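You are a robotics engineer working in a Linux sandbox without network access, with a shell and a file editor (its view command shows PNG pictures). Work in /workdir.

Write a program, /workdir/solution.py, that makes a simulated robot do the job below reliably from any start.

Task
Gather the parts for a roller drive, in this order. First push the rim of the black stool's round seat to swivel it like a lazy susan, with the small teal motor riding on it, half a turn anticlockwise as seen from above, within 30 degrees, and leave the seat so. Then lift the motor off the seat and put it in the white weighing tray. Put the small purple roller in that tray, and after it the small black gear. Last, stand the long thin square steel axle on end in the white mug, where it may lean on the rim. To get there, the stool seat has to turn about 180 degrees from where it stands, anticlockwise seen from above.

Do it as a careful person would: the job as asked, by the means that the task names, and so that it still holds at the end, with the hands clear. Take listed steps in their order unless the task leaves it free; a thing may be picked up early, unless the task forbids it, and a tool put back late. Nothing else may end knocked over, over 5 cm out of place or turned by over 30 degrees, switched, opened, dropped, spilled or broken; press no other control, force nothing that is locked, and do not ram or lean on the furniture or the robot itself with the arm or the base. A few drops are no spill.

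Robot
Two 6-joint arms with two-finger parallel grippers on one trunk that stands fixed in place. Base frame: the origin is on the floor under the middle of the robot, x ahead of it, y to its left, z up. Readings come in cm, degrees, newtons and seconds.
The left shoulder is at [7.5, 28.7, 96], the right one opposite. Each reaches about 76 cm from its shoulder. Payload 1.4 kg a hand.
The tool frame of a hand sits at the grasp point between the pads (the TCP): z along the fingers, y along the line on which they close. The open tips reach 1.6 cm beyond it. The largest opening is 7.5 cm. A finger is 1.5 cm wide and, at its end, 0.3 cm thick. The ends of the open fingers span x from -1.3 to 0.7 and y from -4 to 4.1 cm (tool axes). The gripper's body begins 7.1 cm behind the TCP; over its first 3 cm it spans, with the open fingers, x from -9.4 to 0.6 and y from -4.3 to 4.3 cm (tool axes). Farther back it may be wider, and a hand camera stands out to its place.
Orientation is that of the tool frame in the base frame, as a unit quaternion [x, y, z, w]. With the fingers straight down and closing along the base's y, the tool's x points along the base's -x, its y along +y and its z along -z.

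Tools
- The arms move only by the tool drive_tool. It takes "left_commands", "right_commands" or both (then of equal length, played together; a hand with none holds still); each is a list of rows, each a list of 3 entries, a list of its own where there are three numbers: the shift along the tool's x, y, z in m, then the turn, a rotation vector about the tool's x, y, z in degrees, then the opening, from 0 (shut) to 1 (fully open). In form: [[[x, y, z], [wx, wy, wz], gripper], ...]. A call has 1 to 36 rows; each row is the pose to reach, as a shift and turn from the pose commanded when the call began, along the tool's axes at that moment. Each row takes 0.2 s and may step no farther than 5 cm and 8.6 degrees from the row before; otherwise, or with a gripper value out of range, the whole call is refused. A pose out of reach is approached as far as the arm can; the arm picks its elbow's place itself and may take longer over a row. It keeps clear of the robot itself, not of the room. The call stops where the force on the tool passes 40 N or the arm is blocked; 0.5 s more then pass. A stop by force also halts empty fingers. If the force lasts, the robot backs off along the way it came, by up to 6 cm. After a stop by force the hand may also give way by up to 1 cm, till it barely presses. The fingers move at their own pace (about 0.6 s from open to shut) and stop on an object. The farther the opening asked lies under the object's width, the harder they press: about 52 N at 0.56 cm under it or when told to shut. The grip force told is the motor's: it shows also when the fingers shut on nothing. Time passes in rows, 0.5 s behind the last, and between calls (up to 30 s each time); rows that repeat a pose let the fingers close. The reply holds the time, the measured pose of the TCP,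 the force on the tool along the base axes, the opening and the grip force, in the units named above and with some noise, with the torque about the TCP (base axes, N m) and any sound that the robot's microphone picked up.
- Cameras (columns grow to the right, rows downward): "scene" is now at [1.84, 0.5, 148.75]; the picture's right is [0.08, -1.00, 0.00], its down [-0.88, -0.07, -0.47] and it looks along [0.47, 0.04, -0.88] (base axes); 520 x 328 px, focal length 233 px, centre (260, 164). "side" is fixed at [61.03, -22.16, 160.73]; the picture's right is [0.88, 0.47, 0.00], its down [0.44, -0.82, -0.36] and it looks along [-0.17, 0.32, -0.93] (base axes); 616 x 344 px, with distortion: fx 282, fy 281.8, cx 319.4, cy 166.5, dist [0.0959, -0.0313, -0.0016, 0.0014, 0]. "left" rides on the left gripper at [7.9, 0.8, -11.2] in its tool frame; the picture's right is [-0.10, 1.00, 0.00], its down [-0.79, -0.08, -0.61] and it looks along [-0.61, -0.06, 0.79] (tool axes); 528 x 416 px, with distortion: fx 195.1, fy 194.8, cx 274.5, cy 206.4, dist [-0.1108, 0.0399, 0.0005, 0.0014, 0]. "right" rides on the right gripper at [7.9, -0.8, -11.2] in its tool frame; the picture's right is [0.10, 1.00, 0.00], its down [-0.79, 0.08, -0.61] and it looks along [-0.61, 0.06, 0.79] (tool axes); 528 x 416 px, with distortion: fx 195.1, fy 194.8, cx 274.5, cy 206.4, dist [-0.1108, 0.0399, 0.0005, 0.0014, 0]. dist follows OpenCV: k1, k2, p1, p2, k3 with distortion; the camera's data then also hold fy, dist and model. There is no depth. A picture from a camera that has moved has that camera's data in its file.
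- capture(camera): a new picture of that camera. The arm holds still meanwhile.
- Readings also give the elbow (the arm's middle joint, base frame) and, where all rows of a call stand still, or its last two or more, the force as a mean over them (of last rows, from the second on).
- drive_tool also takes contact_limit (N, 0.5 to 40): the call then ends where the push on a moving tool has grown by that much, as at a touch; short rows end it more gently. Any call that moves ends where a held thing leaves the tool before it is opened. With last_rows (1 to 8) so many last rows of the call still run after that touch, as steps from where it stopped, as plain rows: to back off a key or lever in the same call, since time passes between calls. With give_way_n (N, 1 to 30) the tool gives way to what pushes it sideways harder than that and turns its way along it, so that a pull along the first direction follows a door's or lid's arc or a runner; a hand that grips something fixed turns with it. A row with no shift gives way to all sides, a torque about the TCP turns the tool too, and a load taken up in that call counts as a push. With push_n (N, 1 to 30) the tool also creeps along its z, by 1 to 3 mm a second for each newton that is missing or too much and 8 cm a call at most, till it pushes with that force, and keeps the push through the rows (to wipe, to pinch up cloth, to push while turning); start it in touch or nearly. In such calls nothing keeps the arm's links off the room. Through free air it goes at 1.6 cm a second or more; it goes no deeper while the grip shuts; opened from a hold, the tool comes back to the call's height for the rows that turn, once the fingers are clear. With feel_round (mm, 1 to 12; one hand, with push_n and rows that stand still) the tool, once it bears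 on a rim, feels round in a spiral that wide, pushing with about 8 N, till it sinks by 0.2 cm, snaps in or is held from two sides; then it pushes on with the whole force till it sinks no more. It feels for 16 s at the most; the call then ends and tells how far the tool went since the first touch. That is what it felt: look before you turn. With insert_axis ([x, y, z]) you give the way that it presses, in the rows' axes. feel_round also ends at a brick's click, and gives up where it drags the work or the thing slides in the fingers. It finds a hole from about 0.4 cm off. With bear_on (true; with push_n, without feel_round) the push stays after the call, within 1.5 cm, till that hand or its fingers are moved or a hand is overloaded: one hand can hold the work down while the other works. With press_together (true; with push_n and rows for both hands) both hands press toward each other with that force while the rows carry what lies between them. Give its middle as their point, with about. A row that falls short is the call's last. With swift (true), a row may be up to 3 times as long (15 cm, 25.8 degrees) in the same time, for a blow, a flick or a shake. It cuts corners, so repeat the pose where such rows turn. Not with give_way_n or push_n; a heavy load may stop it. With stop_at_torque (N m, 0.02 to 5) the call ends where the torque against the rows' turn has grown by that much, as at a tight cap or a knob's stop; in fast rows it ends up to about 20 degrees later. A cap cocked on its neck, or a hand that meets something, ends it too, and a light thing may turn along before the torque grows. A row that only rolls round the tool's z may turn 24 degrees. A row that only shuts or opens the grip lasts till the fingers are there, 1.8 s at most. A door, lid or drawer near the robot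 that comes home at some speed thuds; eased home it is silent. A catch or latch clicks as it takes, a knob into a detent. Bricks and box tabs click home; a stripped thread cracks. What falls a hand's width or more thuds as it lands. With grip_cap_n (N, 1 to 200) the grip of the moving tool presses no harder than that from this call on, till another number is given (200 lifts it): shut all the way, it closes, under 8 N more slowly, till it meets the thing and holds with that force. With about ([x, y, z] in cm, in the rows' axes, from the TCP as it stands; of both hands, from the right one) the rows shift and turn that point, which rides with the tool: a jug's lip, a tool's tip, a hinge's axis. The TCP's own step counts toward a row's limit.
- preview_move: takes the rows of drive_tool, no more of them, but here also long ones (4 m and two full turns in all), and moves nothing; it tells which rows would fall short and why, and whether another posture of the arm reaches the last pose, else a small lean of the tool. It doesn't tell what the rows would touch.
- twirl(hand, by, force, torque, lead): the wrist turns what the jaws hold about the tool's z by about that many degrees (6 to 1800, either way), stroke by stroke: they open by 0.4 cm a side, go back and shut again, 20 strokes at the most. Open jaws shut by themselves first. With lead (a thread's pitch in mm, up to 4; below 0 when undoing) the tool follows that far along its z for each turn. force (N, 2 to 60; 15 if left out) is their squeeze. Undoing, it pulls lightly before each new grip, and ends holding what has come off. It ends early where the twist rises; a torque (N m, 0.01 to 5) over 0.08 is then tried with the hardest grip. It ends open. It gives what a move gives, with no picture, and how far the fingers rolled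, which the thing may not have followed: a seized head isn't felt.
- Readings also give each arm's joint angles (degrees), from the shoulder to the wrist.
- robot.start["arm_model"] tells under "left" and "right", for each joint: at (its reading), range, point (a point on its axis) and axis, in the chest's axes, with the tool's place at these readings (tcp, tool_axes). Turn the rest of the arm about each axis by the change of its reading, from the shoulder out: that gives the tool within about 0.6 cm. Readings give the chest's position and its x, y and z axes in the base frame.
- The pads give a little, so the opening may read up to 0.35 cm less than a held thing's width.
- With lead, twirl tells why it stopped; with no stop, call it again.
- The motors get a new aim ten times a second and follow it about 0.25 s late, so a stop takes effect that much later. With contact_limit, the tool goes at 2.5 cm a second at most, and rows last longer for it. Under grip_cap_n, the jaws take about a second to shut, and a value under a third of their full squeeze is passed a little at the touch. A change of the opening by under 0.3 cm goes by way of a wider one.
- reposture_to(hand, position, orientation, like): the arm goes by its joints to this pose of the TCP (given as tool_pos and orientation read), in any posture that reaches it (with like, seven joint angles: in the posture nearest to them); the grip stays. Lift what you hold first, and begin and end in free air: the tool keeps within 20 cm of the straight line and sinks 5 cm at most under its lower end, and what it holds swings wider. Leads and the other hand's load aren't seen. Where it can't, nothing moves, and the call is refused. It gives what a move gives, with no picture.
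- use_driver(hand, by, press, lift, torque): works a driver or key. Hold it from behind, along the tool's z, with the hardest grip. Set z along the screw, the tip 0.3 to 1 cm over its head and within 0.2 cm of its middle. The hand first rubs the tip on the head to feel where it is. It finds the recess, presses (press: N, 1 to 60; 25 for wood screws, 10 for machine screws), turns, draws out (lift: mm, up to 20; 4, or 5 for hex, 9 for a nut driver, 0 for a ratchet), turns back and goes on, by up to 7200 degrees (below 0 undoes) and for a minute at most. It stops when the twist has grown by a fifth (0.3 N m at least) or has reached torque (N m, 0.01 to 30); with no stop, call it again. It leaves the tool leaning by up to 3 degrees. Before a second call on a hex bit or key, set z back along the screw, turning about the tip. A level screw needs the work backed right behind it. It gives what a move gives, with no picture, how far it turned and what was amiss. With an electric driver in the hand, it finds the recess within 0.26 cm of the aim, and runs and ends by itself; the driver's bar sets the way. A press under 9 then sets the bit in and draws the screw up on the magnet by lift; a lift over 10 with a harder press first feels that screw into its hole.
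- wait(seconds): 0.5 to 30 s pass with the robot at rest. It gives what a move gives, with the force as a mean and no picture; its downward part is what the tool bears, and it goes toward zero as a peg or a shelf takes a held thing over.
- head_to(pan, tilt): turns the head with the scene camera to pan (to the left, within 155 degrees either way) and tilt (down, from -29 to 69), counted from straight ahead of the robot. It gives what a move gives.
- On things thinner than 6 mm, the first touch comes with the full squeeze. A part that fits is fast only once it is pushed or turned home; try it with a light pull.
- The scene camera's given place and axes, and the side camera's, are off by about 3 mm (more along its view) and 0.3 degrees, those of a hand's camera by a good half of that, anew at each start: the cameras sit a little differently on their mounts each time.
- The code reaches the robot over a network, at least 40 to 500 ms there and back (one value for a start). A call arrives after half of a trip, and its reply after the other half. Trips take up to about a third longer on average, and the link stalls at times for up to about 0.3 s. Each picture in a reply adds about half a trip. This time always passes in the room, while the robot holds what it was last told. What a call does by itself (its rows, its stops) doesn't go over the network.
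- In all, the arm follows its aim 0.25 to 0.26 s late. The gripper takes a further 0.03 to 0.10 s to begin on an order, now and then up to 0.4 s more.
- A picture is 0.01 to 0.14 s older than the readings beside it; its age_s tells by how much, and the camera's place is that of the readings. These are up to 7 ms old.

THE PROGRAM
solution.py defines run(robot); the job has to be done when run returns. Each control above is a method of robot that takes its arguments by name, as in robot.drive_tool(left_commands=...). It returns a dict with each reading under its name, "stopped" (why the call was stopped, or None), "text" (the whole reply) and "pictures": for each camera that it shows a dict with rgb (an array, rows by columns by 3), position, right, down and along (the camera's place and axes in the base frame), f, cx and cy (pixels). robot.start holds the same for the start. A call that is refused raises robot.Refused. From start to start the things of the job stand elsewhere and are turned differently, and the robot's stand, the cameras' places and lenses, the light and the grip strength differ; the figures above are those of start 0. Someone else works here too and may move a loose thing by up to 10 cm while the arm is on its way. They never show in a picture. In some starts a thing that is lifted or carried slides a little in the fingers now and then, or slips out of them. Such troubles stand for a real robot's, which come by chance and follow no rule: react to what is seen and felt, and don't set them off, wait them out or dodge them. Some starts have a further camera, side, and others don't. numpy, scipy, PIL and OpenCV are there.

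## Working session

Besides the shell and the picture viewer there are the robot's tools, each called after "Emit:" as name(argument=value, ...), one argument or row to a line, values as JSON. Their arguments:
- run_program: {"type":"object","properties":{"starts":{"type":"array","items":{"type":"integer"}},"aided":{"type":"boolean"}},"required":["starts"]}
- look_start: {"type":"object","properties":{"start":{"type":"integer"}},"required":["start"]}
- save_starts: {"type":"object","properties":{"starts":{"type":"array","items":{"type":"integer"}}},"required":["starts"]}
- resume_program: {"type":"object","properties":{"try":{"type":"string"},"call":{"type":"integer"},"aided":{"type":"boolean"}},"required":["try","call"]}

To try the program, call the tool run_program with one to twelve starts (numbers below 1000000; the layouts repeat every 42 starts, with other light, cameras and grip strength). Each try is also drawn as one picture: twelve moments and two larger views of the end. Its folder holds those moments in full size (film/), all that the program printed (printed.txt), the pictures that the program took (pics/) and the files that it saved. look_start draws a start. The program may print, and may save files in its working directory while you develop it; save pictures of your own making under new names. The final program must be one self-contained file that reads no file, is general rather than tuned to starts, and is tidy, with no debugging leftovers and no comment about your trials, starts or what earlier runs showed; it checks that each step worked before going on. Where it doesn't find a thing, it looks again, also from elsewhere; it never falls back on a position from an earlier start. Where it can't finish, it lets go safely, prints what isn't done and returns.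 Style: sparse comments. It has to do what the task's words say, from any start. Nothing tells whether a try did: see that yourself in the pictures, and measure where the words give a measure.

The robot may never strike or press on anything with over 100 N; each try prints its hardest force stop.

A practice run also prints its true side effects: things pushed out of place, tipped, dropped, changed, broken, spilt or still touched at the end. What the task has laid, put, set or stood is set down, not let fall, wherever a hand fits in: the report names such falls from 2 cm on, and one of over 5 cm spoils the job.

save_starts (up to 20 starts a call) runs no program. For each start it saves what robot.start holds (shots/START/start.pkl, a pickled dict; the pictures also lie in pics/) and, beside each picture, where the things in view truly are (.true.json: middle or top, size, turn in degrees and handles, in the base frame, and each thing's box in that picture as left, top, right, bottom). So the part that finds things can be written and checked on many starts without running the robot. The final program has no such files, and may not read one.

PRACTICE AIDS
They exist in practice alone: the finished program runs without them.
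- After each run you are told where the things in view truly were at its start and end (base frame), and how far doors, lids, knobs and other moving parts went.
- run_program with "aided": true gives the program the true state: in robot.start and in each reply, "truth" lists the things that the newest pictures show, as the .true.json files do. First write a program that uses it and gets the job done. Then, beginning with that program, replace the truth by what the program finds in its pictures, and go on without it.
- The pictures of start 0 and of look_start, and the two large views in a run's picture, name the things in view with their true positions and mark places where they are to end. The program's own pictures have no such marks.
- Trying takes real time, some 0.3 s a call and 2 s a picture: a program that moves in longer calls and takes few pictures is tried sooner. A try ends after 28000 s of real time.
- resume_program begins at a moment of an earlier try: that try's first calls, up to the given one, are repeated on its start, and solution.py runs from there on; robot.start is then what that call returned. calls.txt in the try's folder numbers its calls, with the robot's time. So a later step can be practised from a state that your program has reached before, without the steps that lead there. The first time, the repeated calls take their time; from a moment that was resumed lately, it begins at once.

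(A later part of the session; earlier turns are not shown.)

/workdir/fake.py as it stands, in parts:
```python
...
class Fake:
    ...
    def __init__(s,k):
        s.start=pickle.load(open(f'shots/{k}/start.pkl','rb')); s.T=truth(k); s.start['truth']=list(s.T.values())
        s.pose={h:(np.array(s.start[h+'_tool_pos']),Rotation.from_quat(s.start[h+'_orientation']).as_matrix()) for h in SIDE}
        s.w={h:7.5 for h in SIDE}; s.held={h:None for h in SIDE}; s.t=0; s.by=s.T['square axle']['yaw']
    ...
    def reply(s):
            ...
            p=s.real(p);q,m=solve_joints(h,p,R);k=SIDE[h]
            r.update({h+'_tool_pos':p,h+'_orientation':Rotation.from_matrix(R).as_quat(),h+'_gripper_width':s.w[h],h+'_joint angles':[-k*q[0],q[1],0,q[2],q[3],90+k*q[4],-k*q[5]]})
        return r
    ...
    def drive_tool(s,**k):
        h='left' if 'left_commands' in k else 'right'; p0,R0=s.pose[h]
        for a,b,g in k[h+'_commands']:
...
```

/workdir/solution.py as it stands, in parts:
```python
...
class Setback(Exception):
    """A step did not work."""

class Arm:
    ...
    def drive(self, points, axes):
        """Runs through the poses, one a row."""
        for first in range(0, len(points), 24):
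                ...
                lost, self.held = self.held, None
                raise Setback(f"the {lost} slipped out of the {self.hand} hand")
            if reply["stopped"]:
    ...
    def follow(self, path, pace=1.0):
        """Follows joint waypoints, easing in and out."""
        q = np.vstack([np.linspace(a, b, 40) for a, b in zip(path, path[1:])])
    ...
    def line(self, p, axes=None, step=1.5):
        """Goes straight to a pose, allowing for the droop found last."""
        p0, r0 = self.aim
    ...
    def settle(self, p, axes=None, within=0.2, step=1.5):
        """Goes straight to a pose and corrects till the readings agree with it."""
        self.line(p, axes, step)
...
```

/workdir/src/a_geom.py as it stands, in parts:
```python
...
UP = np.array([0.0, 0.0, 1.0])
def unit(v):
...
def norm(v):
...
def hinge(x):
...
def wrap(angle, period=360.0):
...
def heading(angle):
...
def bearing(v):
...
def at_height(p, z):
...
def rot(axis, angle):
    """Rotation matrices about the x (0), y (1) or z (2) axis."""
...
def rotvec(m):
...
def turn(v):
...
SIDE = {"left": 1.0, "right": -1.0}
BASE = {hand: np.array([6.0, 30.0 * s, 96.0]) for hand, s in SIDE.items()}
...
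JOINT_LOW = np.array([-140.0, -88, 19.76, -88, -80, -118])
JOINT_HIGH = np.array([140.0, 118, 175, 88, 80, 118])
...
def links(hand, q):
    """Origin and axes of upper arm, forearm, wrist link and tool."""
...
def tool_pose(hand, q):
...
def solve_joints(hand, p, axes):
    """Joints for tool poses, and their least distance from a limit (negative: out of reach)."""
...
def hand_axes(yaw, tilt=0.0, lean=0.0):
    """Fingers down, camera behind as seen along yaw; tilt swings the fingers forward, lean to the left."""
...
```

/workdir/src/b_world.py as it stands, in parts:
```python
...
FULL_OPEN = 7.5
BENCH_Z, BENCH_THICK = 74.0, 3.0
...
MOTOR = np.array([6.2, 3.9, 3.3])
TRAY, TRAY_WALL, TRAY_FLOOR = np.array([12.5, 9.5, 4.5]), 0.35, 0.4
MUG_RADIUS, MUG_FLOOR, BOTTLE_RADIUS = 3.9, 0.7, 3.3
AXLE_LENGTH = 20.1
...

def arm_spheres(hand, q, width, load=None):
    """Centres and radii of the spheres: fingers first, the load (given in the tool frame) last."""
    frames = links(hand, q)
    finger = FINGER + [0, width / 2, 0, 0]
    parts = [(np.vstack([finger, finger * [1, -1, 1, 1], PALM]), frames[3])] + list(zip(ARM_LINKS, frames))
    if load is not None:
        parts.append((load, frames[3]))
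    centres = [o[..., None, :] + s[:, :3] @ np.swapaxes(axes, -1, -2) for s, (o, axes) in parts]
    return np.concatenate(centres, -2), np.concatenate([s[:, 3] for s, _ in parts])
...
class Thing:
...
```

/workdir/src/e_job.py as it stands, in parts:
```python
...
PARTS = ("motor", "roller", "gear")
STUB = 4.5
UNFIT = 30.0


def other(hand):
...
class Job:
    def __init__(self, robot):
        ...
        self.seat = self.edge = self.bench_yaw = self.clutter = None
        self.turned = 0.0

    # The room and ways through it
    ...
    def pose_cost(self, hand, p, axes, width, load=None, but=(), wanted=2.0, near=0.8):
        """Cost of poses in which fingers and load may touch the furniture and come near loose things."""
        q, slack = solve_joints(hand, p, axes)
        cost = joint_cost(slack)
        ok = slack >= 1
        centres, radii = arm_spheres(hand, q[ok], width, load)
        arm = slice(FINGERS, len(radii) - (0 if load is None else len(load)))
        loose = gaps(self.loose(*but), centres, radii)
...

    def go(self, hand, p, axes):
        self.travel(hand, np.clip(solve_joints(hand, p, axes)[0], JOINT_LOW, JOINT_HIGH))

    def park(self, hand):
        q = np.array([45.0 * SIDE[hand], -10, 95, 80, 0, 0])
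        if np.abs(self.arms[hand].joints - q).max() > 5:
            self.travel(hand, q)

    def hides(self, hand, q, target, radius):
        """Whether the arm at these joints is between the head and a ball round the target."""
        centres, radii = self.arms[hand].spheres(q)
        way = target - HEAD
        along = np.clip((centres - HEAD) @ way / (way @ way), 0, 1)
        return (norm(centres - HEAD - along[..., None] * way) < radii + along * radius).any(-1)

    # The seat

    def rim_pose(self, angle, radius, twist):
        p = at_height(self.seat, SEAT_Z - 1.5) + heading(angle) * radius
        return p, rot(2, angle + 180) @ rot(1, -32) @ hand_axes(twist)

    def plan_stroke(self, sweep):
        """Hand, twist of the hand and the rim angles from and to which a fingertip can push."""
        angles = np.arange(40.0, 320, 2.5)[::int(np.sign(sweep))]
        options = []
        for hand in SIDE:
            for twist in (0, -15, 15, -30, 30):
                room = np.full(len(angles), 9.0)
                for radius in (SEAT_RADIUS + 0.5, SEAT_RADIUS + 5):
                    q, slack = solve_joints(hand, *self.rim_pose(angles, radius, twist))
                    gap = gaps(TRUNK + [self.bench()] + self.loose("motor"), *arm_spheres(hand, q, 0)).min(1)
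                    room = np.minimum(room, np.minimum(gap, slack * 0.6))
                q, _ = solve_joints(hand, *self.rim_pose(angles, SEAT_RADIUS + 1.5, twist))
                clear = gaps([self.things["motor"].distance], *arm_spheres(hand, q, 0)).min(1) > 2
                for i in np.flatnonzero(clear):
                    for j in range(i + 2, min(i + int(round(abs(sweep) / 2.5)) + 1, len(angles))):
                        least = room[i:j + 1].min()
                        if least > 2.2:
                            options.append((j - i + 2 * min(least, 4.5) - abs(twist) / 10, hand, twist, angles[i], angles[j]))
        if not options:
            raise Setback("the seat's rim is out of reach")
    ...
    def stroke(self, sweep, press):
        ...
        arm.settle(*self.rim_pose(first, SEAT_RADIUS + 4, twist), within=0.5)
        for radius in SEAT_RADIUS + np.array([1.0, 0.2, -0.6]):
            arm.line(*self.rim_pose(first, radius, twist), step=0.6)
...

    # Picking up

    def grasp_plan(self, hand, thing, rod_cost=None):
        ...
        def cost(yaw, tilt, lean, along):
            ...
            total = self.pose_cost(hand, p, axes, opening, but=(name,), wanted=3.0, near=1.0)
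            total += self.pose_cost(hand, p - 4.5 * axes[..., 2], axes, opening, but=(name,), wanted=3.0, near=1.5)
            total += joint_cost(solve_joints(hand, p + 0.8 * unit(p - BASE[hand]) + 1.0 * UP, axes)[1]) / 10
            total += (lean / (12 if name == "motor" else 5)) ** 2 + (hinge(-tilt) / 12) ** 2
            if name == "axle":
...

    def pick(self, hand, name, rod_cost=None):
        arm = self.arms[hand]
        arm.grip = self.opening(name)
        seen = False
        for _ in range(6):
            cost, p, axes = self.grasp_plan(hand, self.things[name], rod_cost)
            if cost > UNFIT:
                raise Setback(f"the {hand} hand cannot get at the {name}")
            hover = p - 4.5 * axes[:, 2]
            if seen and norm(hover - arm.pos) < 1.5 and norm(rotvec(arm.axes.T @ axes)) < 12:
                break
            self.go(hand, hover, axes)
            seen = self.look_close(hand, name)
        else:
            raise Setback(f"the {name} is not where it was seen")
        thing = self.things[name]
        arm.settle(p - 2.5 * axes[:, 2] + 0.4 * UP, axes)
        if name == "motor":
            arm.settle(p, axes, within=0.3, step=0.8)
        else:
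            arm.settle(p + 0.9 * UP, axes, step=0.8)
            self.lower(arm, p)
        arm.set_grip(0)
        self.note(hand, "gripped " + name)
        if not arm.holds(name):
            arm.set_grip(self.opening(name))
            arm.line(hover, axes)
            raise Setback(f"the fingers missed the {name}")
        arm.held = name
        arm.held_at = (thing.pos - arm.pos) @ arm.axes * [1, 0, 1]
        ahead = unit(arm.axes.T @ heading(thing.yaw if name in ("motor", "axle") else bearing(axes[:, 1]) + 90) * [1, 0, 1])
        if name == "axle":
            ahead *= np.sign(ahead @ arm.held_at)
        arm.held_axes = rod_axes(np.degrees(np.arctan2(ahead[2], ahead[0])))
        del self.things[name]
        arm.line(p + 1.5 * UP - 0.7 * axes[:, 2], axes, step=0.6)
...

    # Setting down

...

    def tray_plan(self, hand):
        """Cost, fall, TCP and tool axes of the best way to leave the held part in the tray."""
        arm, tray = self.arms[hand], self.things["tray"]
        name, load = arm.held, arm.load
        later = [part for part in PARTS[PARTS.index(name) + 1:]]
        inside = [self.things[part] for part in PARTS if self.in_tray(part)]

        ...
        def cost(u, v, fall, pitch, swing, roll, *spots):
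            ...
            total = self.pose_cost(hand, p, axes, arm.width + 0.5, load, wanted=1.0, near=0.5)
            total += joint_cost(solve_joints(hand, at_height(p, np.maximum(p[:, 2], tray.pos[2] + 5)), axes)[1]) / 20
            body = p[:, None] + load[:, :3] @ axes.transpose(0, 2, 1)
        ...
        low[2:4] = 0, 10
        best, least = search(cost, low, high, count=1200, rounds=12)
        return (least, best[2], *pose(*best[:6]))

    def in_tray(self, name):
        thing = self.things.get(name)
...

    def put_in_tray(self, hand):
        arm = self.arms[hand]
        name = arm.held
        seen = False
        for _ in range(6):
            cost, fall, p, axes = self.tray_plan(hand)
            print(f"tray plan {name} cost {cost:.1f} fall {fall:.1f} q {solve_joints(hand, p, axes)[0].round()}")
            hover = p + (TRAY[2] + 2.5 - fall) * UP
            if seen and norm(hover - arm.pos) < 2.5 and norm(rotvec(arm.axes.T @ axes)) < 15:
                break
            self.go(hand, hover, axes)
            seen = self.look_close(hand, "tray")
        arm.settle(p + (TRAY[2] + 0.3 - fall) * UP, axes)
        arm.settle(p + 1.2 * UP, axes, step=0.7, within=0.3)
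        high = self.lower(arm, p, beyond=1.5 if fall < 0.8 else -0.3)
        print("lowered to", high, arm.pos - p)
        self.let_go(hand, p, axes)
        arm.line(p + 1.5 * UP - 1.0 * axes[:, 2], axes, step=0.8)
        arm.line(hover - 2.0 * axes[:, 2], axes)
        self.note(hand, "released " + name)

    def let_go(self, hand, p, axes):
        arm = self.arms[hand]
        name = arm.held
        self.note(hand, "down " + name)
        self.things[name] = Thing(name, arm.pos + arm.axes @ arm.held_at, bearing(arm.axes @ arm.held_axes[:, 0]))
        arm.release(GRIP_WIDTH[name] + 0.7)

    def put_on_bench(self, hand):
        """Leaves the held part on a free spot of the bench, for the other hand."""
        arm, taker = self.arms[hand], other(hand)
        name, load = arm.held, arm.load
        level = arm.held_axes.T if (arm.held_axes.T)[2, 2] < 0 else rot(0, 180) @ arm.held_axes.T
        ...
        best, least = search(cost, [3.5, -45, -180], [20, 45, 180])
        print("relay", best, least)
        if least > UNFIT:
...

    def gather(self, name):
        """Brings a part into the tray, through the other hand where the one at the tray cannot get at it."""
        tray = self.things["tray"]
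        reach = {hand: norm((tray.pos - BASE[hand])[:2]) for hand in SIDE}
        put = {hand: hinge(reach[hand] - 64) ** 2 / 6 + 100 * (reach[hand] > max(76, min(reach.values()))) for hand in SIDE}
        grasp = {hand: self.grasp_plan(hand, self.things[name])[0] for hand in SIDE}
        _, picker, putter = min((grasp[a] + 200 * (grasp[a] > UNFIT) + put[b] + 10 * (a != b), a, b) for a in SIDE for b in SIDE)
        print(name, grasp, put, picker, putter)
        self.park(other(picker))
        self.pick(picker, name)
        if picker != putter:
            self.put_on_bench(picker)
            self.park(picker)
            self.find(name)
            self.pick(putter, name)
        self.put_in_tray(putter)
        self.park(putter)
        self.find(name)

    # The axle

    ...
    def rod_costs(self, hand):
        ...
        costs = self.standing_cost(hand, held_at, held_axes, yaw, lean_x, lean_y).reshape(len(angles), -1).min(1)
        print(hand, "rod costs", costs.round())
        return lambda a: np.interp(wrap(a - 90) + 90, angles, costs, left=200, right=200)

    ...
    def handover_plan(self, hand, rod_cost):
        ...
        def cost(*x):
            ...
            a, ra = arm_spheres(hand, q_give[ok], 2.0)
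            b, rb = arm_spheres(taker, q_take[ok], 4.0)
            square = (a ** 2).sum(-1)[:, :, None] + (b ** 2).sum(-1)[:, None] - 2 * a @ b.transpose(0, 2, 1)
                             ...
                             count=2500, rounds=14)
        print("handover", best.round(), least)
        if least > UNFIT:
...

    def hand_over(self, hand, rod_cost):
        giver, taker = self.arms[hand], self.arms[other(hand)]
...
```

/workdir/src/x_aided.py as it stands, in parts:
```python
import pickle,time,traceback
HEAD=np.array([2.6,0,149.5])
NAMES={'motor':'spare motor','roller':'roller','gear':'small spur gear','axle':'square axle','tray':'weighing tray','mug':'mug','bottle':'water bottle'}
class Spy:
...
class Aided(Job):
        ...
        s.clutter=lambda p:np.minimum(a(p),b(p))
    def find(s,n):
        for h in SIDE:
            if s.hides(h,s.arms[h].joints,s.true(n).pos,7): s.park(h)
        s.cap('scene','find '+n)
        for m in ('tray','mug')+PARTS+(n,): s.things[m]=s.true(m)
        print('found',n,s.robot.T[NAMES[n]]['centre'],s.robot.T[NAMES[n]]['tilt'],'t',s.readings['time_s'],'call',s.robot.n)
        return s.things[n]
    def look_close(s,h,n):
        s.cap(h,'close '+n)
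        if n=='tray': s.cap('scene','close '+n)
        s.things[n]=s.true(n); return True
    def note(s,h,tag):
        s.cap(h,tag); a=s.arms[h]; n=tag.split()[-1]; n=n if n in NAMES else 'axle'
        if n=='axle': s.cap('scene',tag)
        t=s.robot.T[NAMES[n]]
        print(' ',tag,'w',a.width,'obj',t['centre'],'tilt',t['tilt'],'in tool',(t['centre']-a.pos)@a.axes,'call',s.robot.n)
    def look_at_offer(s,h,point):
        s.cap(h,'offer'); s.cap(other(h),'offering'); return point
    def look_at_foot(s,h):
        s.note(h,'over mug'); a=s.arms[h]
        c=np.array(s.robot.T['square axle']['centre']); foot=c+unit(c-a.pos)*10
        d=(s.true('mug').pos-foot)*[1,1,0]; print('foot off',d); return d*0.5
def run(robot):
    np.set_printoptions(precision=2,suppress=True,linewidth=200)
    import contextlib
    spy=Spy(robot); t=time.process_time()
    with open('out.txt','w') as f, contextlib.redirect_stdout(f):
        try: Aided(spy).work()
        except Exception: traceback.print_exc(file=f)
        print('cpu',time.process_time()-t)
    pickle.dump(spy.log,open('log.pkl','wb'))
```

View /workdir/v/m.png

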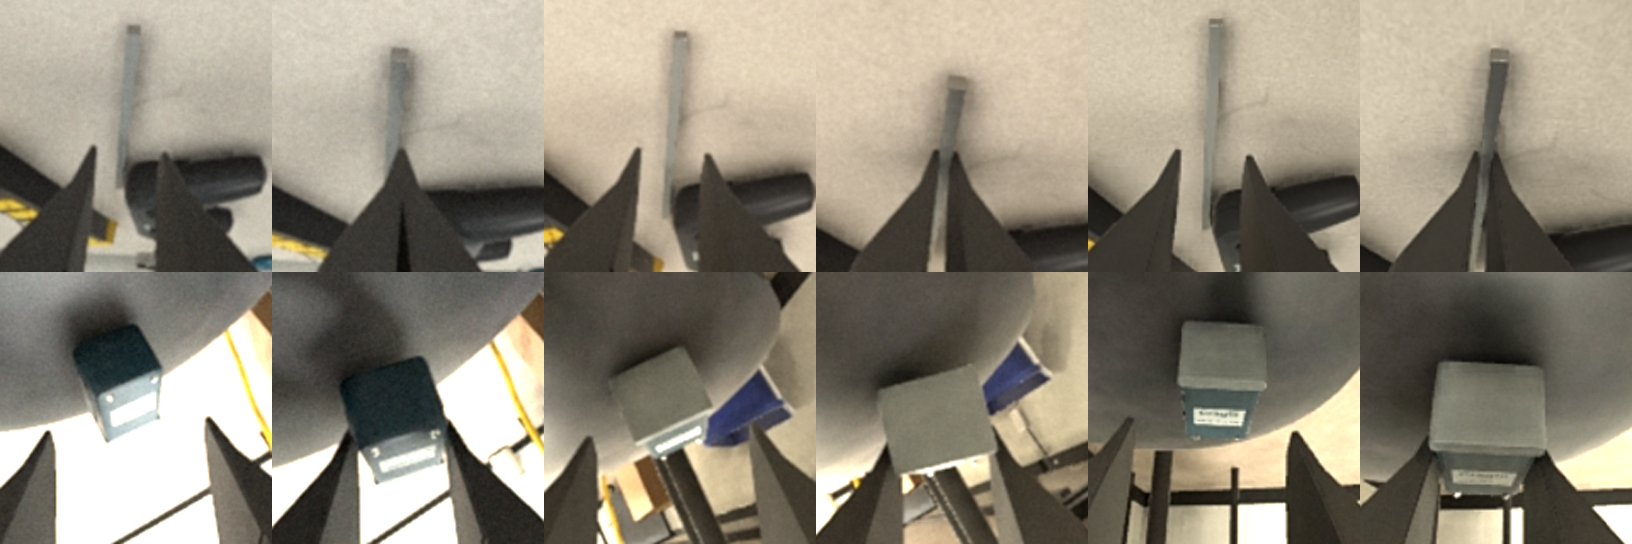

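```bash
cd /workdir && python3 - <<'E'
import re
p='src/b_world.py'; s=open(p).read()
s=s.replace('''def arm_spheres(hand, q, width, load=None):
    """Centres and radii of the spheres: fingers first, the load (given in the tool frame) last."""
    frames = links(hand, q)
    finger = FINGER + [0, width / 2, 0, 0]
    parts = [(np.vstack([finger, finger * [1, -1, 1, 1], PALM]), frames[3])] + list(zip(ARM_LINKS, frames))
    if load is not None:
        parts.append((load, frames[3]))
''','''def arm_spheres(hand, q, width, load=None, tool=None):
    """Centres and radii of the spheres: fingers first, the load (given in the tool frame) last."""
    frames = links(hand, q)
    tool = tool or frames[3]
    finger = FINGER + [0, width / 2, 0, 0]
    parts = [(np.vstack([finger, finger * [1, -1, 1, 1], PALM]), tool)] + list(zip(ARM_LINKS, frames))
    if load is not None:
        parts.append((load, tool))
''')
s=s.replace("0.35, 0.4\n","0.35, 0.3\n")
open(p,'w').write(s)
E
cat > src/d_arm.py <<'E'
class Setback(Exception):
    """A step did not work."""


class Arm:
    """One arm: its commanded pose, the error of its readings (shift and skew) and what it holds."""

    def __init__(self, robot, hand, readings):
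        self.robot, self.hand, self.readings = robot, hand, readings
        self.shift, self.skew, self.droop = np.zeros(3), np.eye(3), np.zeros(3)
        self.aim, self.aim_known = self.read_pose(), True
        self.grip = self.width
        self.held = self.held_at = self.held_axes = None

    def read_pose(self):
        return (np.array(self.readings[self.hand + "_tool_pos"], float),
                Rotation.from_quat(self.readings[self.hand + "_orientation"]).as_matrix())

    @property
    def pos(self):
        return self.read_pose()[0] + self.shift

    @property
    def axes(self):
        return self.skew @ self.read_pose()[1]

    @property
    def width(self):
        return float(self.readings[self.hand + "_gripper_width"])

    @property
    def joints(self):
        yaw, shoulder, _, elbow, pitch, swing, roll = self.readings[self.hand + "_joint angles"]
        s = SIDE[self.hand]
        return np.clip([-s * yaw, shoulder, elbow, pitch, s * (swing - 90), -s * roll], JOINT_LOW + 1, JOINT_HIGH - 1)

    @property
    def load(self):
        if self.held is None:
            return None
        body = BODY[self.held]
        return np.c_[self.held_at + body[:, :3] @ self.held_axes.T, body[:, 3]]

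    def trust_readings(self):
        self.shift, self.skew = np.zeros(3), np.eye(3)

    def solve(self, p, axes):
        return solve_joints(self.hand, p - self.shift, self.skew.T @ axes)

    def nearest_joints(self, p, axes):
        return np.clip(self.solve(p, axes)[0], JOINT_LOW, JOINT_HIGH)

    def spheres(self, q=None):
        return arm_spheres(self.hand, self.joints if q is None else q, max(self.width, self.grip), self.load)

    def holds(self, name):
        return -0.9 < self.width - GRIP_WIDTH[name] < 0.6 and self.width > 0.2

    def drive(self, points, axes):
        """Runs through the poses, one a row."""
        for first in range(0, len(points), 24):
            p, r = points[first:first + 24], axes[first:first + 24]
            p0, r0 = self.aim
            opening = float(np.clip(self.grip / FULL_OPEN, 0, 1))
            rows = [[shift.tolist(), spin.tolist(), opening] for shift, spin in zip((p - p0) @ r0 / 100, rotvec(r0.T @ r))]
            reply = self.robot.drive_tool(**{self.hand + "_commands": rows})
            self.readings.update(reply)
            self.aim = p[-1], r[-1]
            if reply["stopped"]:
                self.aim, self.aim_known = self.read_pose(), False
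            if self.held and not self.holds(self.held):
                lost, self.held = self.held, None
                raise Setback(f"the {lost} slipped out of the {self.hand} hand")
            if reply["stopped"]:
                raise Setback(reply["stopped"])

    def regain_aim(self):
        """After a stop the commanded pose is only guessed: sets it anew. Needs free air."""
        if not self.aim_known:
            p, r = self.read_pose()
            self.aim_known = True
            reply = self.robot.reposture_to(hand=self.hand, position=p.tolist(), like=self.readings[self.hand + "_joint angles"],
                                            orientation=Rotation.from_matrix(r).as_quat().tolist())
            self.readings.update(reply)
            self.aim = p, r

    def follow(self, path, pace=1.0):
        """Follows joint waypoints, easing in and out."""
        q = np.vstack([np.linspace(a, b, 40) for a, b in zip(path, path[1:])])
        p, r = tool_pose(self.hand, q)
        fade = np.linspace(1, 0, len(q))[:, None]
        effort = np.r_[0, np.cumsum(np.maximum(norm(np.diff(p, axis=0)) / 3.2, np.abs(np.diff(q, axis=0)).max(1) / 6))]
        fade = 1 - effort[:, None] / effort[-1] if effort[-1] > 0.01 else fade
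        self.droop = np.zeros(3)
        self.run_through(p + fade * (self.aim[0] - p[0]), r @ turn(fade * rotvec(r[0].T @ self.aim[1])), 3.2 * pace, effort)

    def run_through(self, p, r, step, effort=0.0):
        rows = np.maximum(norm(np.diff(p, axis=0)) / step, norm(rotvec(r[:-1].transpose(0, 2, 1) @ r[1:])) / 6)
        done = np.r_[0, np.cumsum(np.maximum(rows, np.diff(effort + np.zeros(len(p)))) + 1e-9)]
        count = int(done[-1]) + 3
        speed = np.minimum(np.minimum(np.arange(count), np.arange(count)[::-1]) + 1, 3)
        at = np.interp(np.cumsum(speed) / speed.sum() * done[-1], done, np.arange(len(p)))
        i = np.minimum(at.astype(int), len(p) - 2)
        part = (at - i)[:, None]
        self.drive(p[i] + part * (p[i + 1] - p[i]), r[i] @ turn(part * rotvec(r[i].transpose(0, 2, 1) @ r[i + 1])))

    def line(self, p, axes=None, step=1.5):
        """Goes straight to a pose, allowing for the droop found last."""
        p0, r0 = self.aim
        t = np.linspace(0, 1, 30)[:, None]
        p1, r1 = tool_pose(self.hand, self.nearest_joints(p + self.droop, self.skew @ r0 if axes is None else axes))
        self.run_through(p0 + t * (p1 - p0), r0 @ turn(t * rotvec(r0.T @ r1)), step)

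    def settle(self, p, axes=None, within=0.2, step=1.5):
        """Goes straight to a pose and corrects till the readings agree with it."""
        self.line(p, axes, step)
        for _ in range(3):
            miss = p - self.pos
            if norm(miss) < within:
                break
            self.droop = np.clip(self.droop + miss, -1.5, 1.5)
            self.line(p, axes, step)

    def lower(self, p, beyond=3.2):
        """Sinks to p and past it till something bears the hand. Gives the height above p reached."""
        self.line(p - 0.5 * UP, step=0.5)
        for depth in np.arange(1.4, beyond + 0.1, 0.9):
            before = self.pos[2]
            self.line(p - depth * UP, step=0.5)
            print(f"    lower {depth:.1f} at {self.pos - p} moved {before - self.pos[2]:.2f} droop {self.droop} F {self.readings[self.hand + '_contact_force']} rot {rotvec(self.read_pose()[1] @ self.aim[1].T)}")  # DEBUG
            if before - self.pos[2] < 0.4 and self.pos[2] - p[2] + depth > 1.4:
                break
        return self.pos[2] - p[2]

    def set_grip(self, width):
        self.grip = width
        self.drive(np.array([self.aim[0]] * 3), np.array([self.aim[1]] * 3))

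    def release(self, width):
        self.held = None
        self.set_grip(width)


E
python3 - <<'E'
p='/workdir/src/e_job.py'; s=open(p).read()
def cut(s,a,b,new):
    i=s.index(a); j=s.index(b,i) if b else len(s)
    return s[:i]+new+s[j:]
s=s.replace('''        q, slack = solve_joints(hand, p, axes)
        cost = joint_cost(slack)
        ok = slack >= 1
        centres, radii = arm_spheres(hand, q[ok], width, load)
''','''        q, slack = self.arms[hand].solve(p, axes)
        cost = joint_cost(slack)
        ok = slack >= 1
        centres, radii = arm_spheres(hand, q[ok], width, load, (p[ok], axes[ok]))
''')
s=cut(s,'    def go(self','    def hides','''    def go(self, hand, p, axes):
        self.travel(hand, self.arms[hand].nearest_joints(p, axes))

    def park(self, hand):
        arm = self.arms[hand]
        q = np.array([45.0 * SIDE[hand], -10, 95, 80, 0, 0])
        if np.abs(arm.joints - q).max() > 8:
            self.travel(hand, q)
        arm.trust_readings()
        arm.regain_aim()

    def holder(self):
        return next((hand for hand, arm in self.arms.items() if arm.held), None)

    def step_aside(self, hand, target):
        """Takes the arm out of the head's view of the target; what it holds stays over the bench."""
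        arm = self.arms[hand]
        if not arm.held:
            return self.park(hand)
        solids, now, tilt = self.room(hand), arm.joints, arm.axes[2]

        def cost(*q):
            q = np.stack(q, -1)
            p, axes = tool_pose(hand, q)
            total = gap_cost(gaps(solids, *arm.spheres(q)).min(1), 5.0) + norm(q - now) / 60 + 2 * norm(axes[:, 2] - tilt)
            total += sum(4 * self.hides(hand, q, target, radius) for radius in (6, 10, 14, 18))
            return total + 0.5 * hinge(self.edge + 5 - p @ heading(self.bench_yaw)) + 0.1 * np.abs(p[:, 2] - BENCH_Z)

        self.travel(hand, search(cost, np.maximum(now - 70, JOINT_LOW + 8), np.minimum(now + 70, JOINT_HIGH - 8))[0])

    def face(self, hand, target, distance, wanted):
        """Brings the hand's camera to look at the target, as nearly as it can along the wanted direction."""
        arm, solids = self.arms[hand], self.room(hand)
        screens = [self.bench(), solids[-1]] + [thing.distance for thing in self.things.values() if norm((thing.pos - target)[:2]) > 4]
        arm.trust_readings()
        arm.grip = FULL_OPEN

        def pose(yaw, tilt, spin, far):
            axes = hand_axes(yaw, tilt) @ rot(2, spin)
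            return target - axes @ CAMERA - (far * (axes @ GAZE).T).T, axes

        def cost(yaw, tilt, spin, far):
            p, axes = pose(yaw, tilt, spin, far)
            q, slack = arm.solve(p, axes)
            total = joint_cost(slack) + 12 * (1 - axes @ GAZE @ unit(wanted)) + ((far - distance) / 8) ** 2
            ok = slack >= 1
            sight = target - np.linspace(7, distance, 8)[:, None] * (axes[ok] @ GAZE)[:, None]
            total[ok] += np.minimum(3 * gap_cost(gaps(solids, *arm.spheres(q[ok])).min(1), 7.0)
                                    + gap_cost(gaps(screens, sight, 0).min(1), 5.0), 90)
            return total

        best, least = search(cost, [-180, -40, -180, distance - 3], [180, 95, 180, distance + 20])
        print("face", hand, best, least)  # DEBUG
        if least > UNFIT:
            raise Setback(f"the {hand} hand cannot get a view")
        self.go(hand, *pose(*best))

''')
s=s.replace('STUB = 4.5\n','STUB = 4.5\nHEAD = np.array([2.6, 0.0, 149.5])\nCAMERA, GAZE = np.array([7.9, 0.0, -11.2]), unit([-0.2, 0.0, 1.0])\n')
s=cut(s,'        for radius in SEAT_RADIUS + np.array([1.0','    # Picking up','''        for radius in SEAT_RADIUS + np.array([0.6, -0.3, -1.2]):
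            arm.line(*self.rim_pose(first, radius, twist), step=0.6)
            touch = norm((arm.pos - self.seat)[:2])
            if touch > radius + 1.2:
                break
        arm.line(*self.rim_pose(first, touch - press, twist), step=0.6)
        began = bearing(arm.pos - self.seat)
        p, axes = self.rim_pose(np.linspace(first, last, 60), touch - press, twist)
        f0 = self.readings[hand + '_contact_force']  # DEBUG
        try:
            arm.run_through(p + arm.droop, axes, 0.9)
        except Setback:
            pass
        ended = bearing(arm.pos - self.seat)
        print(f"  {hand} tw {twist} {first}..{last} touch {touch:.1f} end {norm((arm.pos - self.seat)[:2]):.1f} z {arm.pos[2]:.1f} droop {arm.droop} F {f0} {self.readings[hand + '_contact_force']} rot {rotvec(arm.axes @ arm.aim[1].T)}")  # DEBUG
        arm.line(*self.rim_pose(ended, SEAT_RADIUS + 5, twist), step=1.0)
        return wrap(ended - began)

    def turn_seat(self):
        """One stroke. True once the seat has made its half turn."""
        missing = 180 - self.turned
        if abs(missing) < 9:
            return True
        before = self.things["motor"]
        swept = self.stroke(missing / np.ceil(abs(missing) / 62) + 6 * np.sign(missing), self.press)
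        after = self.find("motor")
        moved = swept / 2 + wrap(after.yaw - before.yaw - swept / 2, 180)
        print(f"stroke {swept:.0f} turned {moved:.0f}")  # DEBUG
        self.turned += moved
        if abs(moved) < 0.5 * abs(swept):
            self.press = min(self.press + 0.5, 3.2)

''')
s=s.replace("        self.turned = 0.0\n","        self.turned, self.press = 0.0, 1.9\n        self.stood = False\n")
s=s.replace('''            total += self.pose_cost(hand, p - 4.5 * axes[..., 2], axes, opening, but=(name,), wanted=3.0, near=1.5)
            total += joint_cost(solve_joints(hand, p + 0.8 * unit(p - BASE[hand]) + 1.0 * UP, axes)[1]) / 10
''','''            total += self.pose_cost(hand, p - 4.5 * axes[..., 2] + UP, axes, opening, but=(name,), wanted=3.0, near=1.5)
            total += joint_cost(solve_joints(hand, p + 0.8 * unit(p - BASE[hand]) + 1.0 * UP, axes)[1]) / 10
''')
s=cut(s,'    def pick(self','    # Setting down','''    def pick(self, hand, name, rod_cost=None):
        arm, thing = self.arms[hand], self.things[name]
        self.park(other(hand))
        arm.trust_readings()
        arm.grip = self.opening(name)
        cost, p, axes = self.grasp_plan(hand, thing, rod_cost)
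        print(f"pick {name} {hand} cost {cost:.1f} z {axes[:, 2]} y {axes[:, 1]}")  # DEBUG
        if cost > UNFIT:
            raise Setback(f"the {hand} hand cannot get at the {name}")
        hover = p - 4.5 * axes[:, 2] + UP
        self.go(hand, hover, axes)
        self.look_close(hand, name)
        arm.settle(p - 2.5 * axes[:, 2] + 0.6 * UP, axes)
        if name == "motor":
            arm.settle(p, axes, within=0.3, step=0.8)
        else:
            arm.settle(p + 1.0 * UP, axes, step=0.8)
            arm.lower(p)
        arm.set_grip(0)
        self.note(hand, "gripped " + name)  # DEBUG
        if not arm.holds(name):
            arm.set_grip(self.opening(name))
            raise Setback(f"the fingers missed the {name}")
        arm.held = name
        arm.held_at = (thing.pos - (arm.pos if name == "motor" else at_height(arm.pos, p[2]))) @ arm.axes * [1, 0, 1]
        ahead = unit(arm.axes.T @ heading(thing.yaw if name in ("motor", "axle") else bearing(axes[:, 1]) + 90) * [1, 0, 1])
        if name == "axle":
            ahead *= np.sign(ahead @ arm.held_at)
        arm.held_axes = rod_axes(np.degrees(np.arctan2(ahead[2], ahead[0])))
        del self.things[name]
        arm.settle(p + 1.8 * UP - 0.7 * axes[:, 2], axes, within=0.7, step=0.7)
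        arm.line(hover, axes)
        self.note(hand, "lifted " + name)  # DEBUG

''')
s=s.replace('''    def tray_plan(self, hand):
        """Cost, fall, TCP and tool axes of the best way to leave the held part in the tray."""''','''    def tray_plan(self, hand, like=None):
        """The best way to leave the held part in the tray, or the best one like an earlier one; its TCP and tool axes."""''')
s=s.replace("total += joint_cost(solve_joints(hand, at_height(p, np.maximum(p[:, 2], tray.pos[2] + 5)), axes)[1]) / 20","total += joint_cost(arm.solve(at_height(p, np.maximum(p[:, 2], tray.pos[2] + 5)), axes)[1]) / 20")
s=cut(s,'        best, least = search(cost, low, high, count=1200','    def in_tray','''        if like is not None:
            leeway = np.array([1.5, 1.5, 5, 6, 6, 8] + [2, 2] * len(later))
            low, high = np.maximum(low, like - leeway), np.minimum(high, like + leeway)
        best, least = search(cost, low, high, count=1200 if like is None else 500, rounds=12)
        print(f"tray plan {name} cost {least:.1f} {best} q {arm.solve(*pose(*best[:6]))[0].round()}")  # DEBUG
        if least > 100:
            raise Setback("the tray is out of reach")
        return (best, *pose(*best[:6]))

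''')
s=cut(s,'    def put_in_tray','    def put_on_bench','''    def put_in_tray(self, hand):
        arm = self.arms[hand]
        name = arm.held
        arm.trust_readings()
        way, p, axes = self.tray_plan(hand)
        lookout = self.things["tray"].pos - axes @ (CAMERA + 21 * GAZE)
        self.go(hand, at_height(lookout, max(lookout[2], p[2] - way[2] + TRAY[2] + 3)), axes)
        self.look_close(hand, "tray")
        way, p, axes = self.tray_plan(hand, way)
        fall = way[2]
        above = p + (TRAY[2] + 1.0 - fall) * UP
        arm.line(above + 2 * UP, axes)
        arm.settle(above, axes)
        arm.settle(p + 1.0 * UP, axes, step=0.7, within=0.3)
        if fall < 0.5:
            arm.lower(p, beyond=2.3)
        else:
            arm.settle(p, axes, step=0.5, within=0.3)
        print("lowered to", arm.pos - p)  # DEBUG
        self.let_go(hand)
        arm.line(p + 2.0 * UP - 1.0 * axes[:, 2], axes, step=0.8)
        arm.line(above + 2 * UP - 2.5 * axes[:, 2], axes)
        self.note(hand, "released " + name)  # DEBUG

    def let_go(self, hand):
        arm = self.arms[hand]
        name = arm.held
        self.note(hand, "down " + name)  # DEBUG
        self.things[name] = Thing(name, arm.pos + arm.axes @ arm.held_at, bearing(arm.axes @ arm.held_axes[:, 0]))
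        arm.release(arm.width + 0.8)

''')
s=s.replace('''        self.lower(arm, p)
        self.let_go(hand, p, axes)
''','''        arm.lower(p)
        self.let_go(hand)
''').replace('print("relay", best, least)','print("relay", best, least)  # DEBUG')
s=s.replace('''        name, load = arm.held, arm.load
        level =''','''        name, load = arm.held, arm.load
        arm.trust_readings()
        level =''')
s=cut(s,'    def gather','    # The axle','''    def gather(self, name):
        """One move that brings a part nearer to the tray. True once it lies there."""
        hand = self.holder()
        if hand is None:
            self.find(name)
            if self.in_tray(name):
                return True
        reach = {h: norm((self.things["tray"].pos - BASE[h])[:2]) for h in SIDE}
        put = {h: hinge(reach[h] - 64) ** 2 / 6 + 100 * (reach[h] > max(76, min(reach.values()))) for h in SIDE}
        onward = {h: min(put[h], put[other(h)] + 10) for h in SIDE}
        if hand is None:
            self.pick(min(SIDE, key=lambda h: self.grasp_plan(h, self.things[name])[0] + onward[h]), name)
        elif onward[hand] < put[hand]:
            self.put_on_bench(hand)
        else:
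            self.put_in_tray(hand)

''')
s=s.replace('        print(hand, "rod costs", costs.round())\n','').replace('print("handover", best.round(), least)','print("handover", best.round(), least)  # DEBUG')
s=cut(s,'    def hand_over',None,'''    def hand_over(self, hand):
        giver, taker = self.arms[hand], self.arms[other(hand)]
        p, gives, point, takes, angle = self.handover_plan(hand, self.rod_costs(taker.hand))
        self.park(taker.hand)
        self.go(hand, p, gives)
        giver.settle(p, gives, within=0.3)
        taker.grip = 5.5
        self.go(taker.hand, point - 6 * takes[:, 2], takes)
        taker.settle(point - 4 * takes[:, 2], takes, within=0.3)
        self.look_at_offer(taker.hand)
        taker.settle(point + BITE * takes[:, 2], takes, within=0.3, step=0.8)
        self.note(taker.hand, "around axle")  # DEBUG
        taker.set_grip(0)
        self.note(taker.hand, "both hold")  # DEBUG
        if not taker.holds("axle"):
            taker.set_grip(5.5)
            raise Setback("the fingers missed the axle")
        taker.held, taker.held_axes = "axle", rod_axes(angle)
        taker.held_at = taker.held_axes[:, 0] * (AXLE_LENGTH / 2 - STUB) - BITE * UP
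        giver.release(3.0)
        giver.line(p - 5 * gives[:, 2], gives, step=1.0)
        self.note(taker.hand, "taken")  # DEBUG
        self.park(hand)

    def put_in_mug(self, hand):
        arm, watcher, mug = self.arms[hand], other(hand), self.things["mug"]
        arm.trust_readings()
        cost, p, axes, down = self.standing_plan(hand)
        print("standing", cost, solve_joints(hand, p, axes)[0].round(), down)  # DEBUG
        across = heading(bearing(mug.pos - HEAD) + 70 * SIDE[hand])
        self.go(hand, p - 14 * down - 6 * unit((mug.pos - BASE[hand]) * [1, 1, 0]), axes)
        self.face(watcher, mug.pos + 10 * UP, 30, across - 0.5 * UP)
        self.look_close(watcher, "mug")
        before = self.snap("scene"), self.snap(watcher)
        arm.settle(p - 12 * down, axes, within=0.4)
        p = p + self.look_at_foot(hand, before)
        arm.settle(p - 11 * down, axes, within=0.3)
        self.look_at_foot(hand, before)
        arm.settle(p - 2.5 * down, axes, step=0.8, within=0.6)
        print("lowered", arm.lower(p, beyond=4.1))  # DEBUG
        self.look_at_foot(hand, before)
        self.note(hand, "standing")  # DEBUG
        for width in (1.5, 3.0, 5.0, FULL_OPEN):
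            arm.release(width)
        arm.line(arm.pos - 9 * unit(axes[:, 2] * [1, 1, 0]) + 2 * UP, axes, step=0.6)
        self.note(hand, "left standing")  # DEBUG
        self.snap(watcher)
        self.things["axle"] = Thing("bottle", mug.pos + 5 * UP)
        self.park(hand)
        self.snap(watcher)
        self.stood = True

    def stand_axle(self):
        """One move that brings the axle nearer to the mug. True once it stands there."""
        hand = self.holder()
        if self.stood:
            return True
        if hand is None:
            axle = self.find("axle")
            rod_cost = {h: self.rod_costs(h) for h in SIDE}
            hand = min(SIDE, key=lambda h: self.grasp_plan(h, axle, rod_cost[h])[0])
            self.pick(hand, "axle", rod_cost[hand])
        elif self.standing_plan(hand)[0] < 12:
            self.put_in_mug(hand)
        else:
            self.hand_over(hand)

    # The whole job

    def back_off(self):
        for hand, arm in self.arms.items():
            solids = self.room(hand)
            if gaps(solids, *arm.spheres()).min() < 1.5:
                ways = arm.pos + np.array([-4 * arm.axes[:, 2], 4 * UP, 3 * (UP - arm.axes[:, 2])])
                room = gaps(solids, *arm.spheres(arm.nearest_joints(ways, arm.axes))).min(1)
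                arm.line(ways[np.argmax(room)], step=1.0)

    def persist(self, move):
        """Repeats a move till it reports its goal reached."""
        setbacks, stuck = 0, False
        for _ in range(30):
            try:
                if stuck:
                    stuck = False
                    self.back_off()
                if move():
                    return True
            except (Setback, self.robot.Refused) as why:
                print("Setback:", why)
                setbacks, stuck = setbacks + 1, True
                if setbacks > 7:
                    break
        return False

    def work(self):
        for hand in SIDE:
            self.park(hand)
        self.survey()
        self.persist(self.turn_seat)
        for name in PARTS:
            self.persist(lambda: self.gather(name))
        self.persist(self.stand_axle)
        for hand in SIDE:
            self.park(hand)
        self.snap("scene")


''')
s=s.replace('STUB = 4.5\n','STUB, BITE = 4.5, 0.7\n')
s=s.replace("b, rb = arm_spheres(taker, q_take[ok], 4.0)","b, rb = arm_spheres(taker, q_take[ok], 5.5)")
open(p,'w').write(s)

p='/workdir/src/x_aided.py'; s=open(p).read()
s=cut(s,'    def find(s,n)','def run','''    def find(s,n):
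        for h in SIDE:
            if s.hides(h,s.arms[h].joints,s.true(n).pos,7) or n!='motor' or s.true(n).pos[2]>60: s.step_aside(h,s.true(n).pos)
        s.cap('scene','find '+n)
        for m in ('tray','mug','axle')+PARTS:
            if any(a.held==m for a in s.arms.values()): continue
            t=s.true(m)
            if m in s.things and m!=n and norm(t.pos-s.things[m].pos)>1: print('MOVED',m,t.pos-s.things[m].pos,t.yaw-s.things[m].yaw)
            s.things[m]=t
        print('found',n,s.robot.T[NAMES[n]]['centre'],s.robot.T[NAMES[n]]['tilt'],'t',s.readings['time_s'],'call',s.robot.n)
        if n=='gear' and s.in_tray(n):
            for h in SIDE:
                s.face(h,s.things['tray'].pos,22,-UP); s.cap(h,'into tray'); s.park(h)
        return s.things[n]
    def snap(s,c): s.cap(c,'snap')
    def look_close(s,h,n):
        s.cap(h,'close '+n); t=s.true(n); s.robot.log[-1]['guess']=(s.things[n].pos,s.things[n].yaw)
        if norm(t.pos-s.things[n].pos)>1:
            print('MOVED',n,t.pos-s.things[n].pos,t.yaw-s.things[n].yaw); s.find(n); raise Setback('moved')
    def note(s,h,tag):
        s.cap(h,tag); a=s.arms[h]; n=tag.split()[-1]; n=n if n in NAMES else 'axle'
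        t=s.robot.T[NAMES[n]]
        print(' ',tag,'w',a.width,'obj',t['centre'],'tilt',t['tilt'],'in tool',(t['centre']-a.pos)@a.axes,'call',s.robot.n)
    def rod(s,h):
        a=s.arms[h]; s.robot.log[-1]['rod']=(a.pos+a.axes@a.held_at,a.axes@a.held_axes,a.pos)
    def look_at_offer(s,h):
        s.cap(h,'offer'); s.rod(other(h))
    def look_at_foot(s,h,before):
        s.cap('scene','foot'); s.rod(h); s.cap(other(h),'foot'); s.rod(h); a=s.arms[h]
        c=np.array(s.robot.T['square axle']['centre']); foot=c+unit(c-a.pos-a.axes@(a.held_at-5.5*a.held_axes[:,0]))*10
        d=(s.true('mug').pos-foot)*[1,1,0]; print('foot off',d); return d*0.5
''')
s=s.replace("HEAD=np.array([2.6,0,149.5])\n","")
open(p,'w').write(s)
E
cat src/a_geom.py src/b_world.py src/d_arm.py src/e_job.py src/x_aided.py > solution.py; cat fake.py; export OMP_NUM_THREADS=1; time python3 fake.py 12 | grep -v lower | cut -c1-170 | tail -32
```

```text
# kinematic stand-in, to catch code errors and planning failures before a real try
import sys,pickle,importlib,time
from solution import *
from tab import truth
class Fake:
    class Refused(Exception): pass
    def __init__(s,k):
        s.start=pickle.load(open(f'shots/{k}/start.pkl','rb')); s.T=truth(k); s.start['truth']=list(s.T.values())
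        s.pose={h:(np.array(s.start[h+'_tool_pos']),Rotation.from_quat(s.start[h+'_orientation']).as_matrix()) for h in SIDE}
        s.w={h:7.5 for h in SIDE}; s.held={h:None for h in SIDE}; s.t=0; s.by=s.T['square axle']['yaw']
    def real(s,p): return at_height(p,75.7) if 70<p[2]<75.7 and (p-s.T['stool seat']['centre'])@heading(s.by)>4.5 else p
    def reply(s):
        r={'stopped':None,'truth':[dict(t) for t in s.T.values()],'time_s':round(s.t),'pictures':{c:None for c in('scene','left','right')}}
        for h,(p,R) in s.pose.items():
            p=s.real(p);q,m=solve_joints(h,p,R);k=SIDE[h]
            r.update({h+'_tool_pos':p,h+'_orientation':Rotation.from_matrix(R).as_quat(),h+'_gripper_width':s.w[h],h+'_joint angles':[-k*q[0],q[1],0,q[2],q[3],90+k*q[4],-k*q[5]]})
        return r
    def head_to(s,**k): return s.reply()
    capture=wait=head_to
    def drive_tool(s,**k):
        h='left' if 'left_commands' in k else 'right'; p0,R0=s.pose[h]
        for a,b,g in k[h+'_commands']:
            p,R=p0+R0@a*100,R0@turn(b); pp,RR=s.pose[h]; s.t+=.2
            assert norm(p-pp)<=5 and norm(rotvec(RR.T@R))<=8.6,(norm(p-pp),norm(rotvec(RR.T@R)))
            q,m=solve_joints(h,p,R)
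            if m<-3: print('  !! out of reach',q,m)
            c=np.array(s.T['stool seat']['centre'])
            if p[2]<49 and norm((p-c)[:2])<16.7:
                d=wrap(bearing(p-c)-bearing(pp-c)); t=s.T['spare motor']; t['centre']=c+rot(2,d)@(t['centre']-c); t['yaw']+=d
            s.pose[h]=p,R
        s.t+=.7; p=s.real(p)
        if g>0: s.held[h]=None; s.w[h]=g*7.5
        elif not s.held[h]:
            s.w[h]=0
            for n in GRIP_WIDTH:
                t=s.T[NAMES[n]]
                if norm(t['centre']-p)<(8 if n=='axle' else 2.8): s.held[h]=(t,(t['centre']-p)@R,R.T@heading(t['yaw'])); s.w[h]=GRIP_WIDTH[n]; break
        if s.held[h]: t,o,d=s.held[h]; t['centre']=(p+R@o).round(1); t['yaw']=bearing(R@d)
        return s.reply()
np.set_printoptions(precision=2,suppress=True,linewidth=200)
for k in sys.argv[1:]:
    t=time.time(); print('=====',k)
    try: Aided(Spy(Fake(int(k)))).work()
    except Setback as e: print('SETBACK',e)
    print('cpu',time.time()-t)
tray plan roller cost 22.0 [ 4.11  3.08  2.82 32.11 21.77  9.12  3.01 -2.4 ] q [-25.  85.  28.  11.  28.   5.]
tray plan roller cost 18.7 [ 3.73  3.08  1.95 31.19 19.45 13.91  3.53 -2.28] q [-25.  85.  30.   8.  25.  10.]
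  down roller w 2.5 obj [73.1  7.7 77.1] tilt 0 in tool [-0.02  0.    1.14] call 80
  released roller w 3.3 obj [73.1  7.7 77.1] tilt 0 in tool [ 4.36 -2.07  6.35] call 84
found roller [73.1  7.7 77.1] 0 t 165 call 87
found gear [60.0, -6.6, 74.6] 0 t 165 call 88
pick gear left cost 0.2 z [ 0.51 -0.38 -0.77] y [0.59 0.8  0.  ]
  gripped gear w 3.95 obj [60.  -6.6 74.6] tilt 0 in tool [ 0.09 -0.    1.35] call 97
  lifted gear w 3.95 obj [57.7 -4.9 78.9] tilt 0 in tool [0.11 0.   1.38] call 100
tray plan gear cost 14.8 [  4.07  -2.28   1.07  34.18   0.98 -52.32] q [-11.  87.  26.  11.  -2. -51.]
tray plan gear cost 14.5 [  4.03  -2.31   1.17  34.71   1.95 -54.17] q [-12.  87.  25.  13.  -0. -53.]
  down gear w 3.95 obj [76.4 11.8 76.9] tilt 0 in tool [ 0.08 -0.04  1.32] call 107
  released gear w 4.75 obj [76.4 11.8 76.9] tilt 0 in tool [3.23 4.11 7.42] call 111
found gear [76.4 11.8 76.9] 0 t 206 call 114
face left [  1.53  35.03 136.74  29.89] 2.5560912876293918
face right [  31.33   42.72 -111.57   27.77] 3.4391473618788453
found axle [72.1, -25.0, 74.3] 0 t 239 call 125
pick axle right cost 13.4 z [ 0.5   0.   -0.87] y [0. 1. 0.]
  gripped axle w 0.6 obj [ 72.1 -25.   74.3] tilt 0 in tool [-4.28 -0.    4.07] call 133
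  lifted axle w 0.6 obj [ 69.9 -25.   79.2] tilt 0 in tool [-4.32  0.01  4.08] call 136
handover [ 62.  -8.  85.  74. -18.   7.   1.  15.] 0.7187473352050358
  around axle w 5.5 obj [ 60.5 -12.7  82.9] tilt 0 in tool [ 5.36 -0.01  0.72] call 144
  both hold w 0.6 obj [ 60.5 -12.7  82.9] tilt 0 in tool [ 5.36 -0.01  0.72] call 146
  taken w 0.6 obj [ 60.5 -12.7  82.9] tilt 0 in tool [ 5.36 -0.01  0.72] call 149
standing 4.475538495178782e-06 [ -6.  31. 117. -41. -28.   9.] [ 0.  0. -1.]
face right [ 80.57  53.62 -31.36  29.91] 0.00013601359968133076
foot off [ 0.17 -0.08 -0.  ]
foot off [ 0.04  0.13 -0.  ]
foot off [ 0.05 -0.15  0.  ]
  standing w 0.6 obj [58.1 17.1 80.6] tilt 0 in tool [5.37 0.03 0.69] call 171
  left standing w 7.5 obj [58.1 17.1 80.6] tilt 0 in tool [4.93 0.03 9.9 ] call 177
cpu 14.507447719573975
real	0m15.397s
user	0m13.847s
sys	0m1.363s
```

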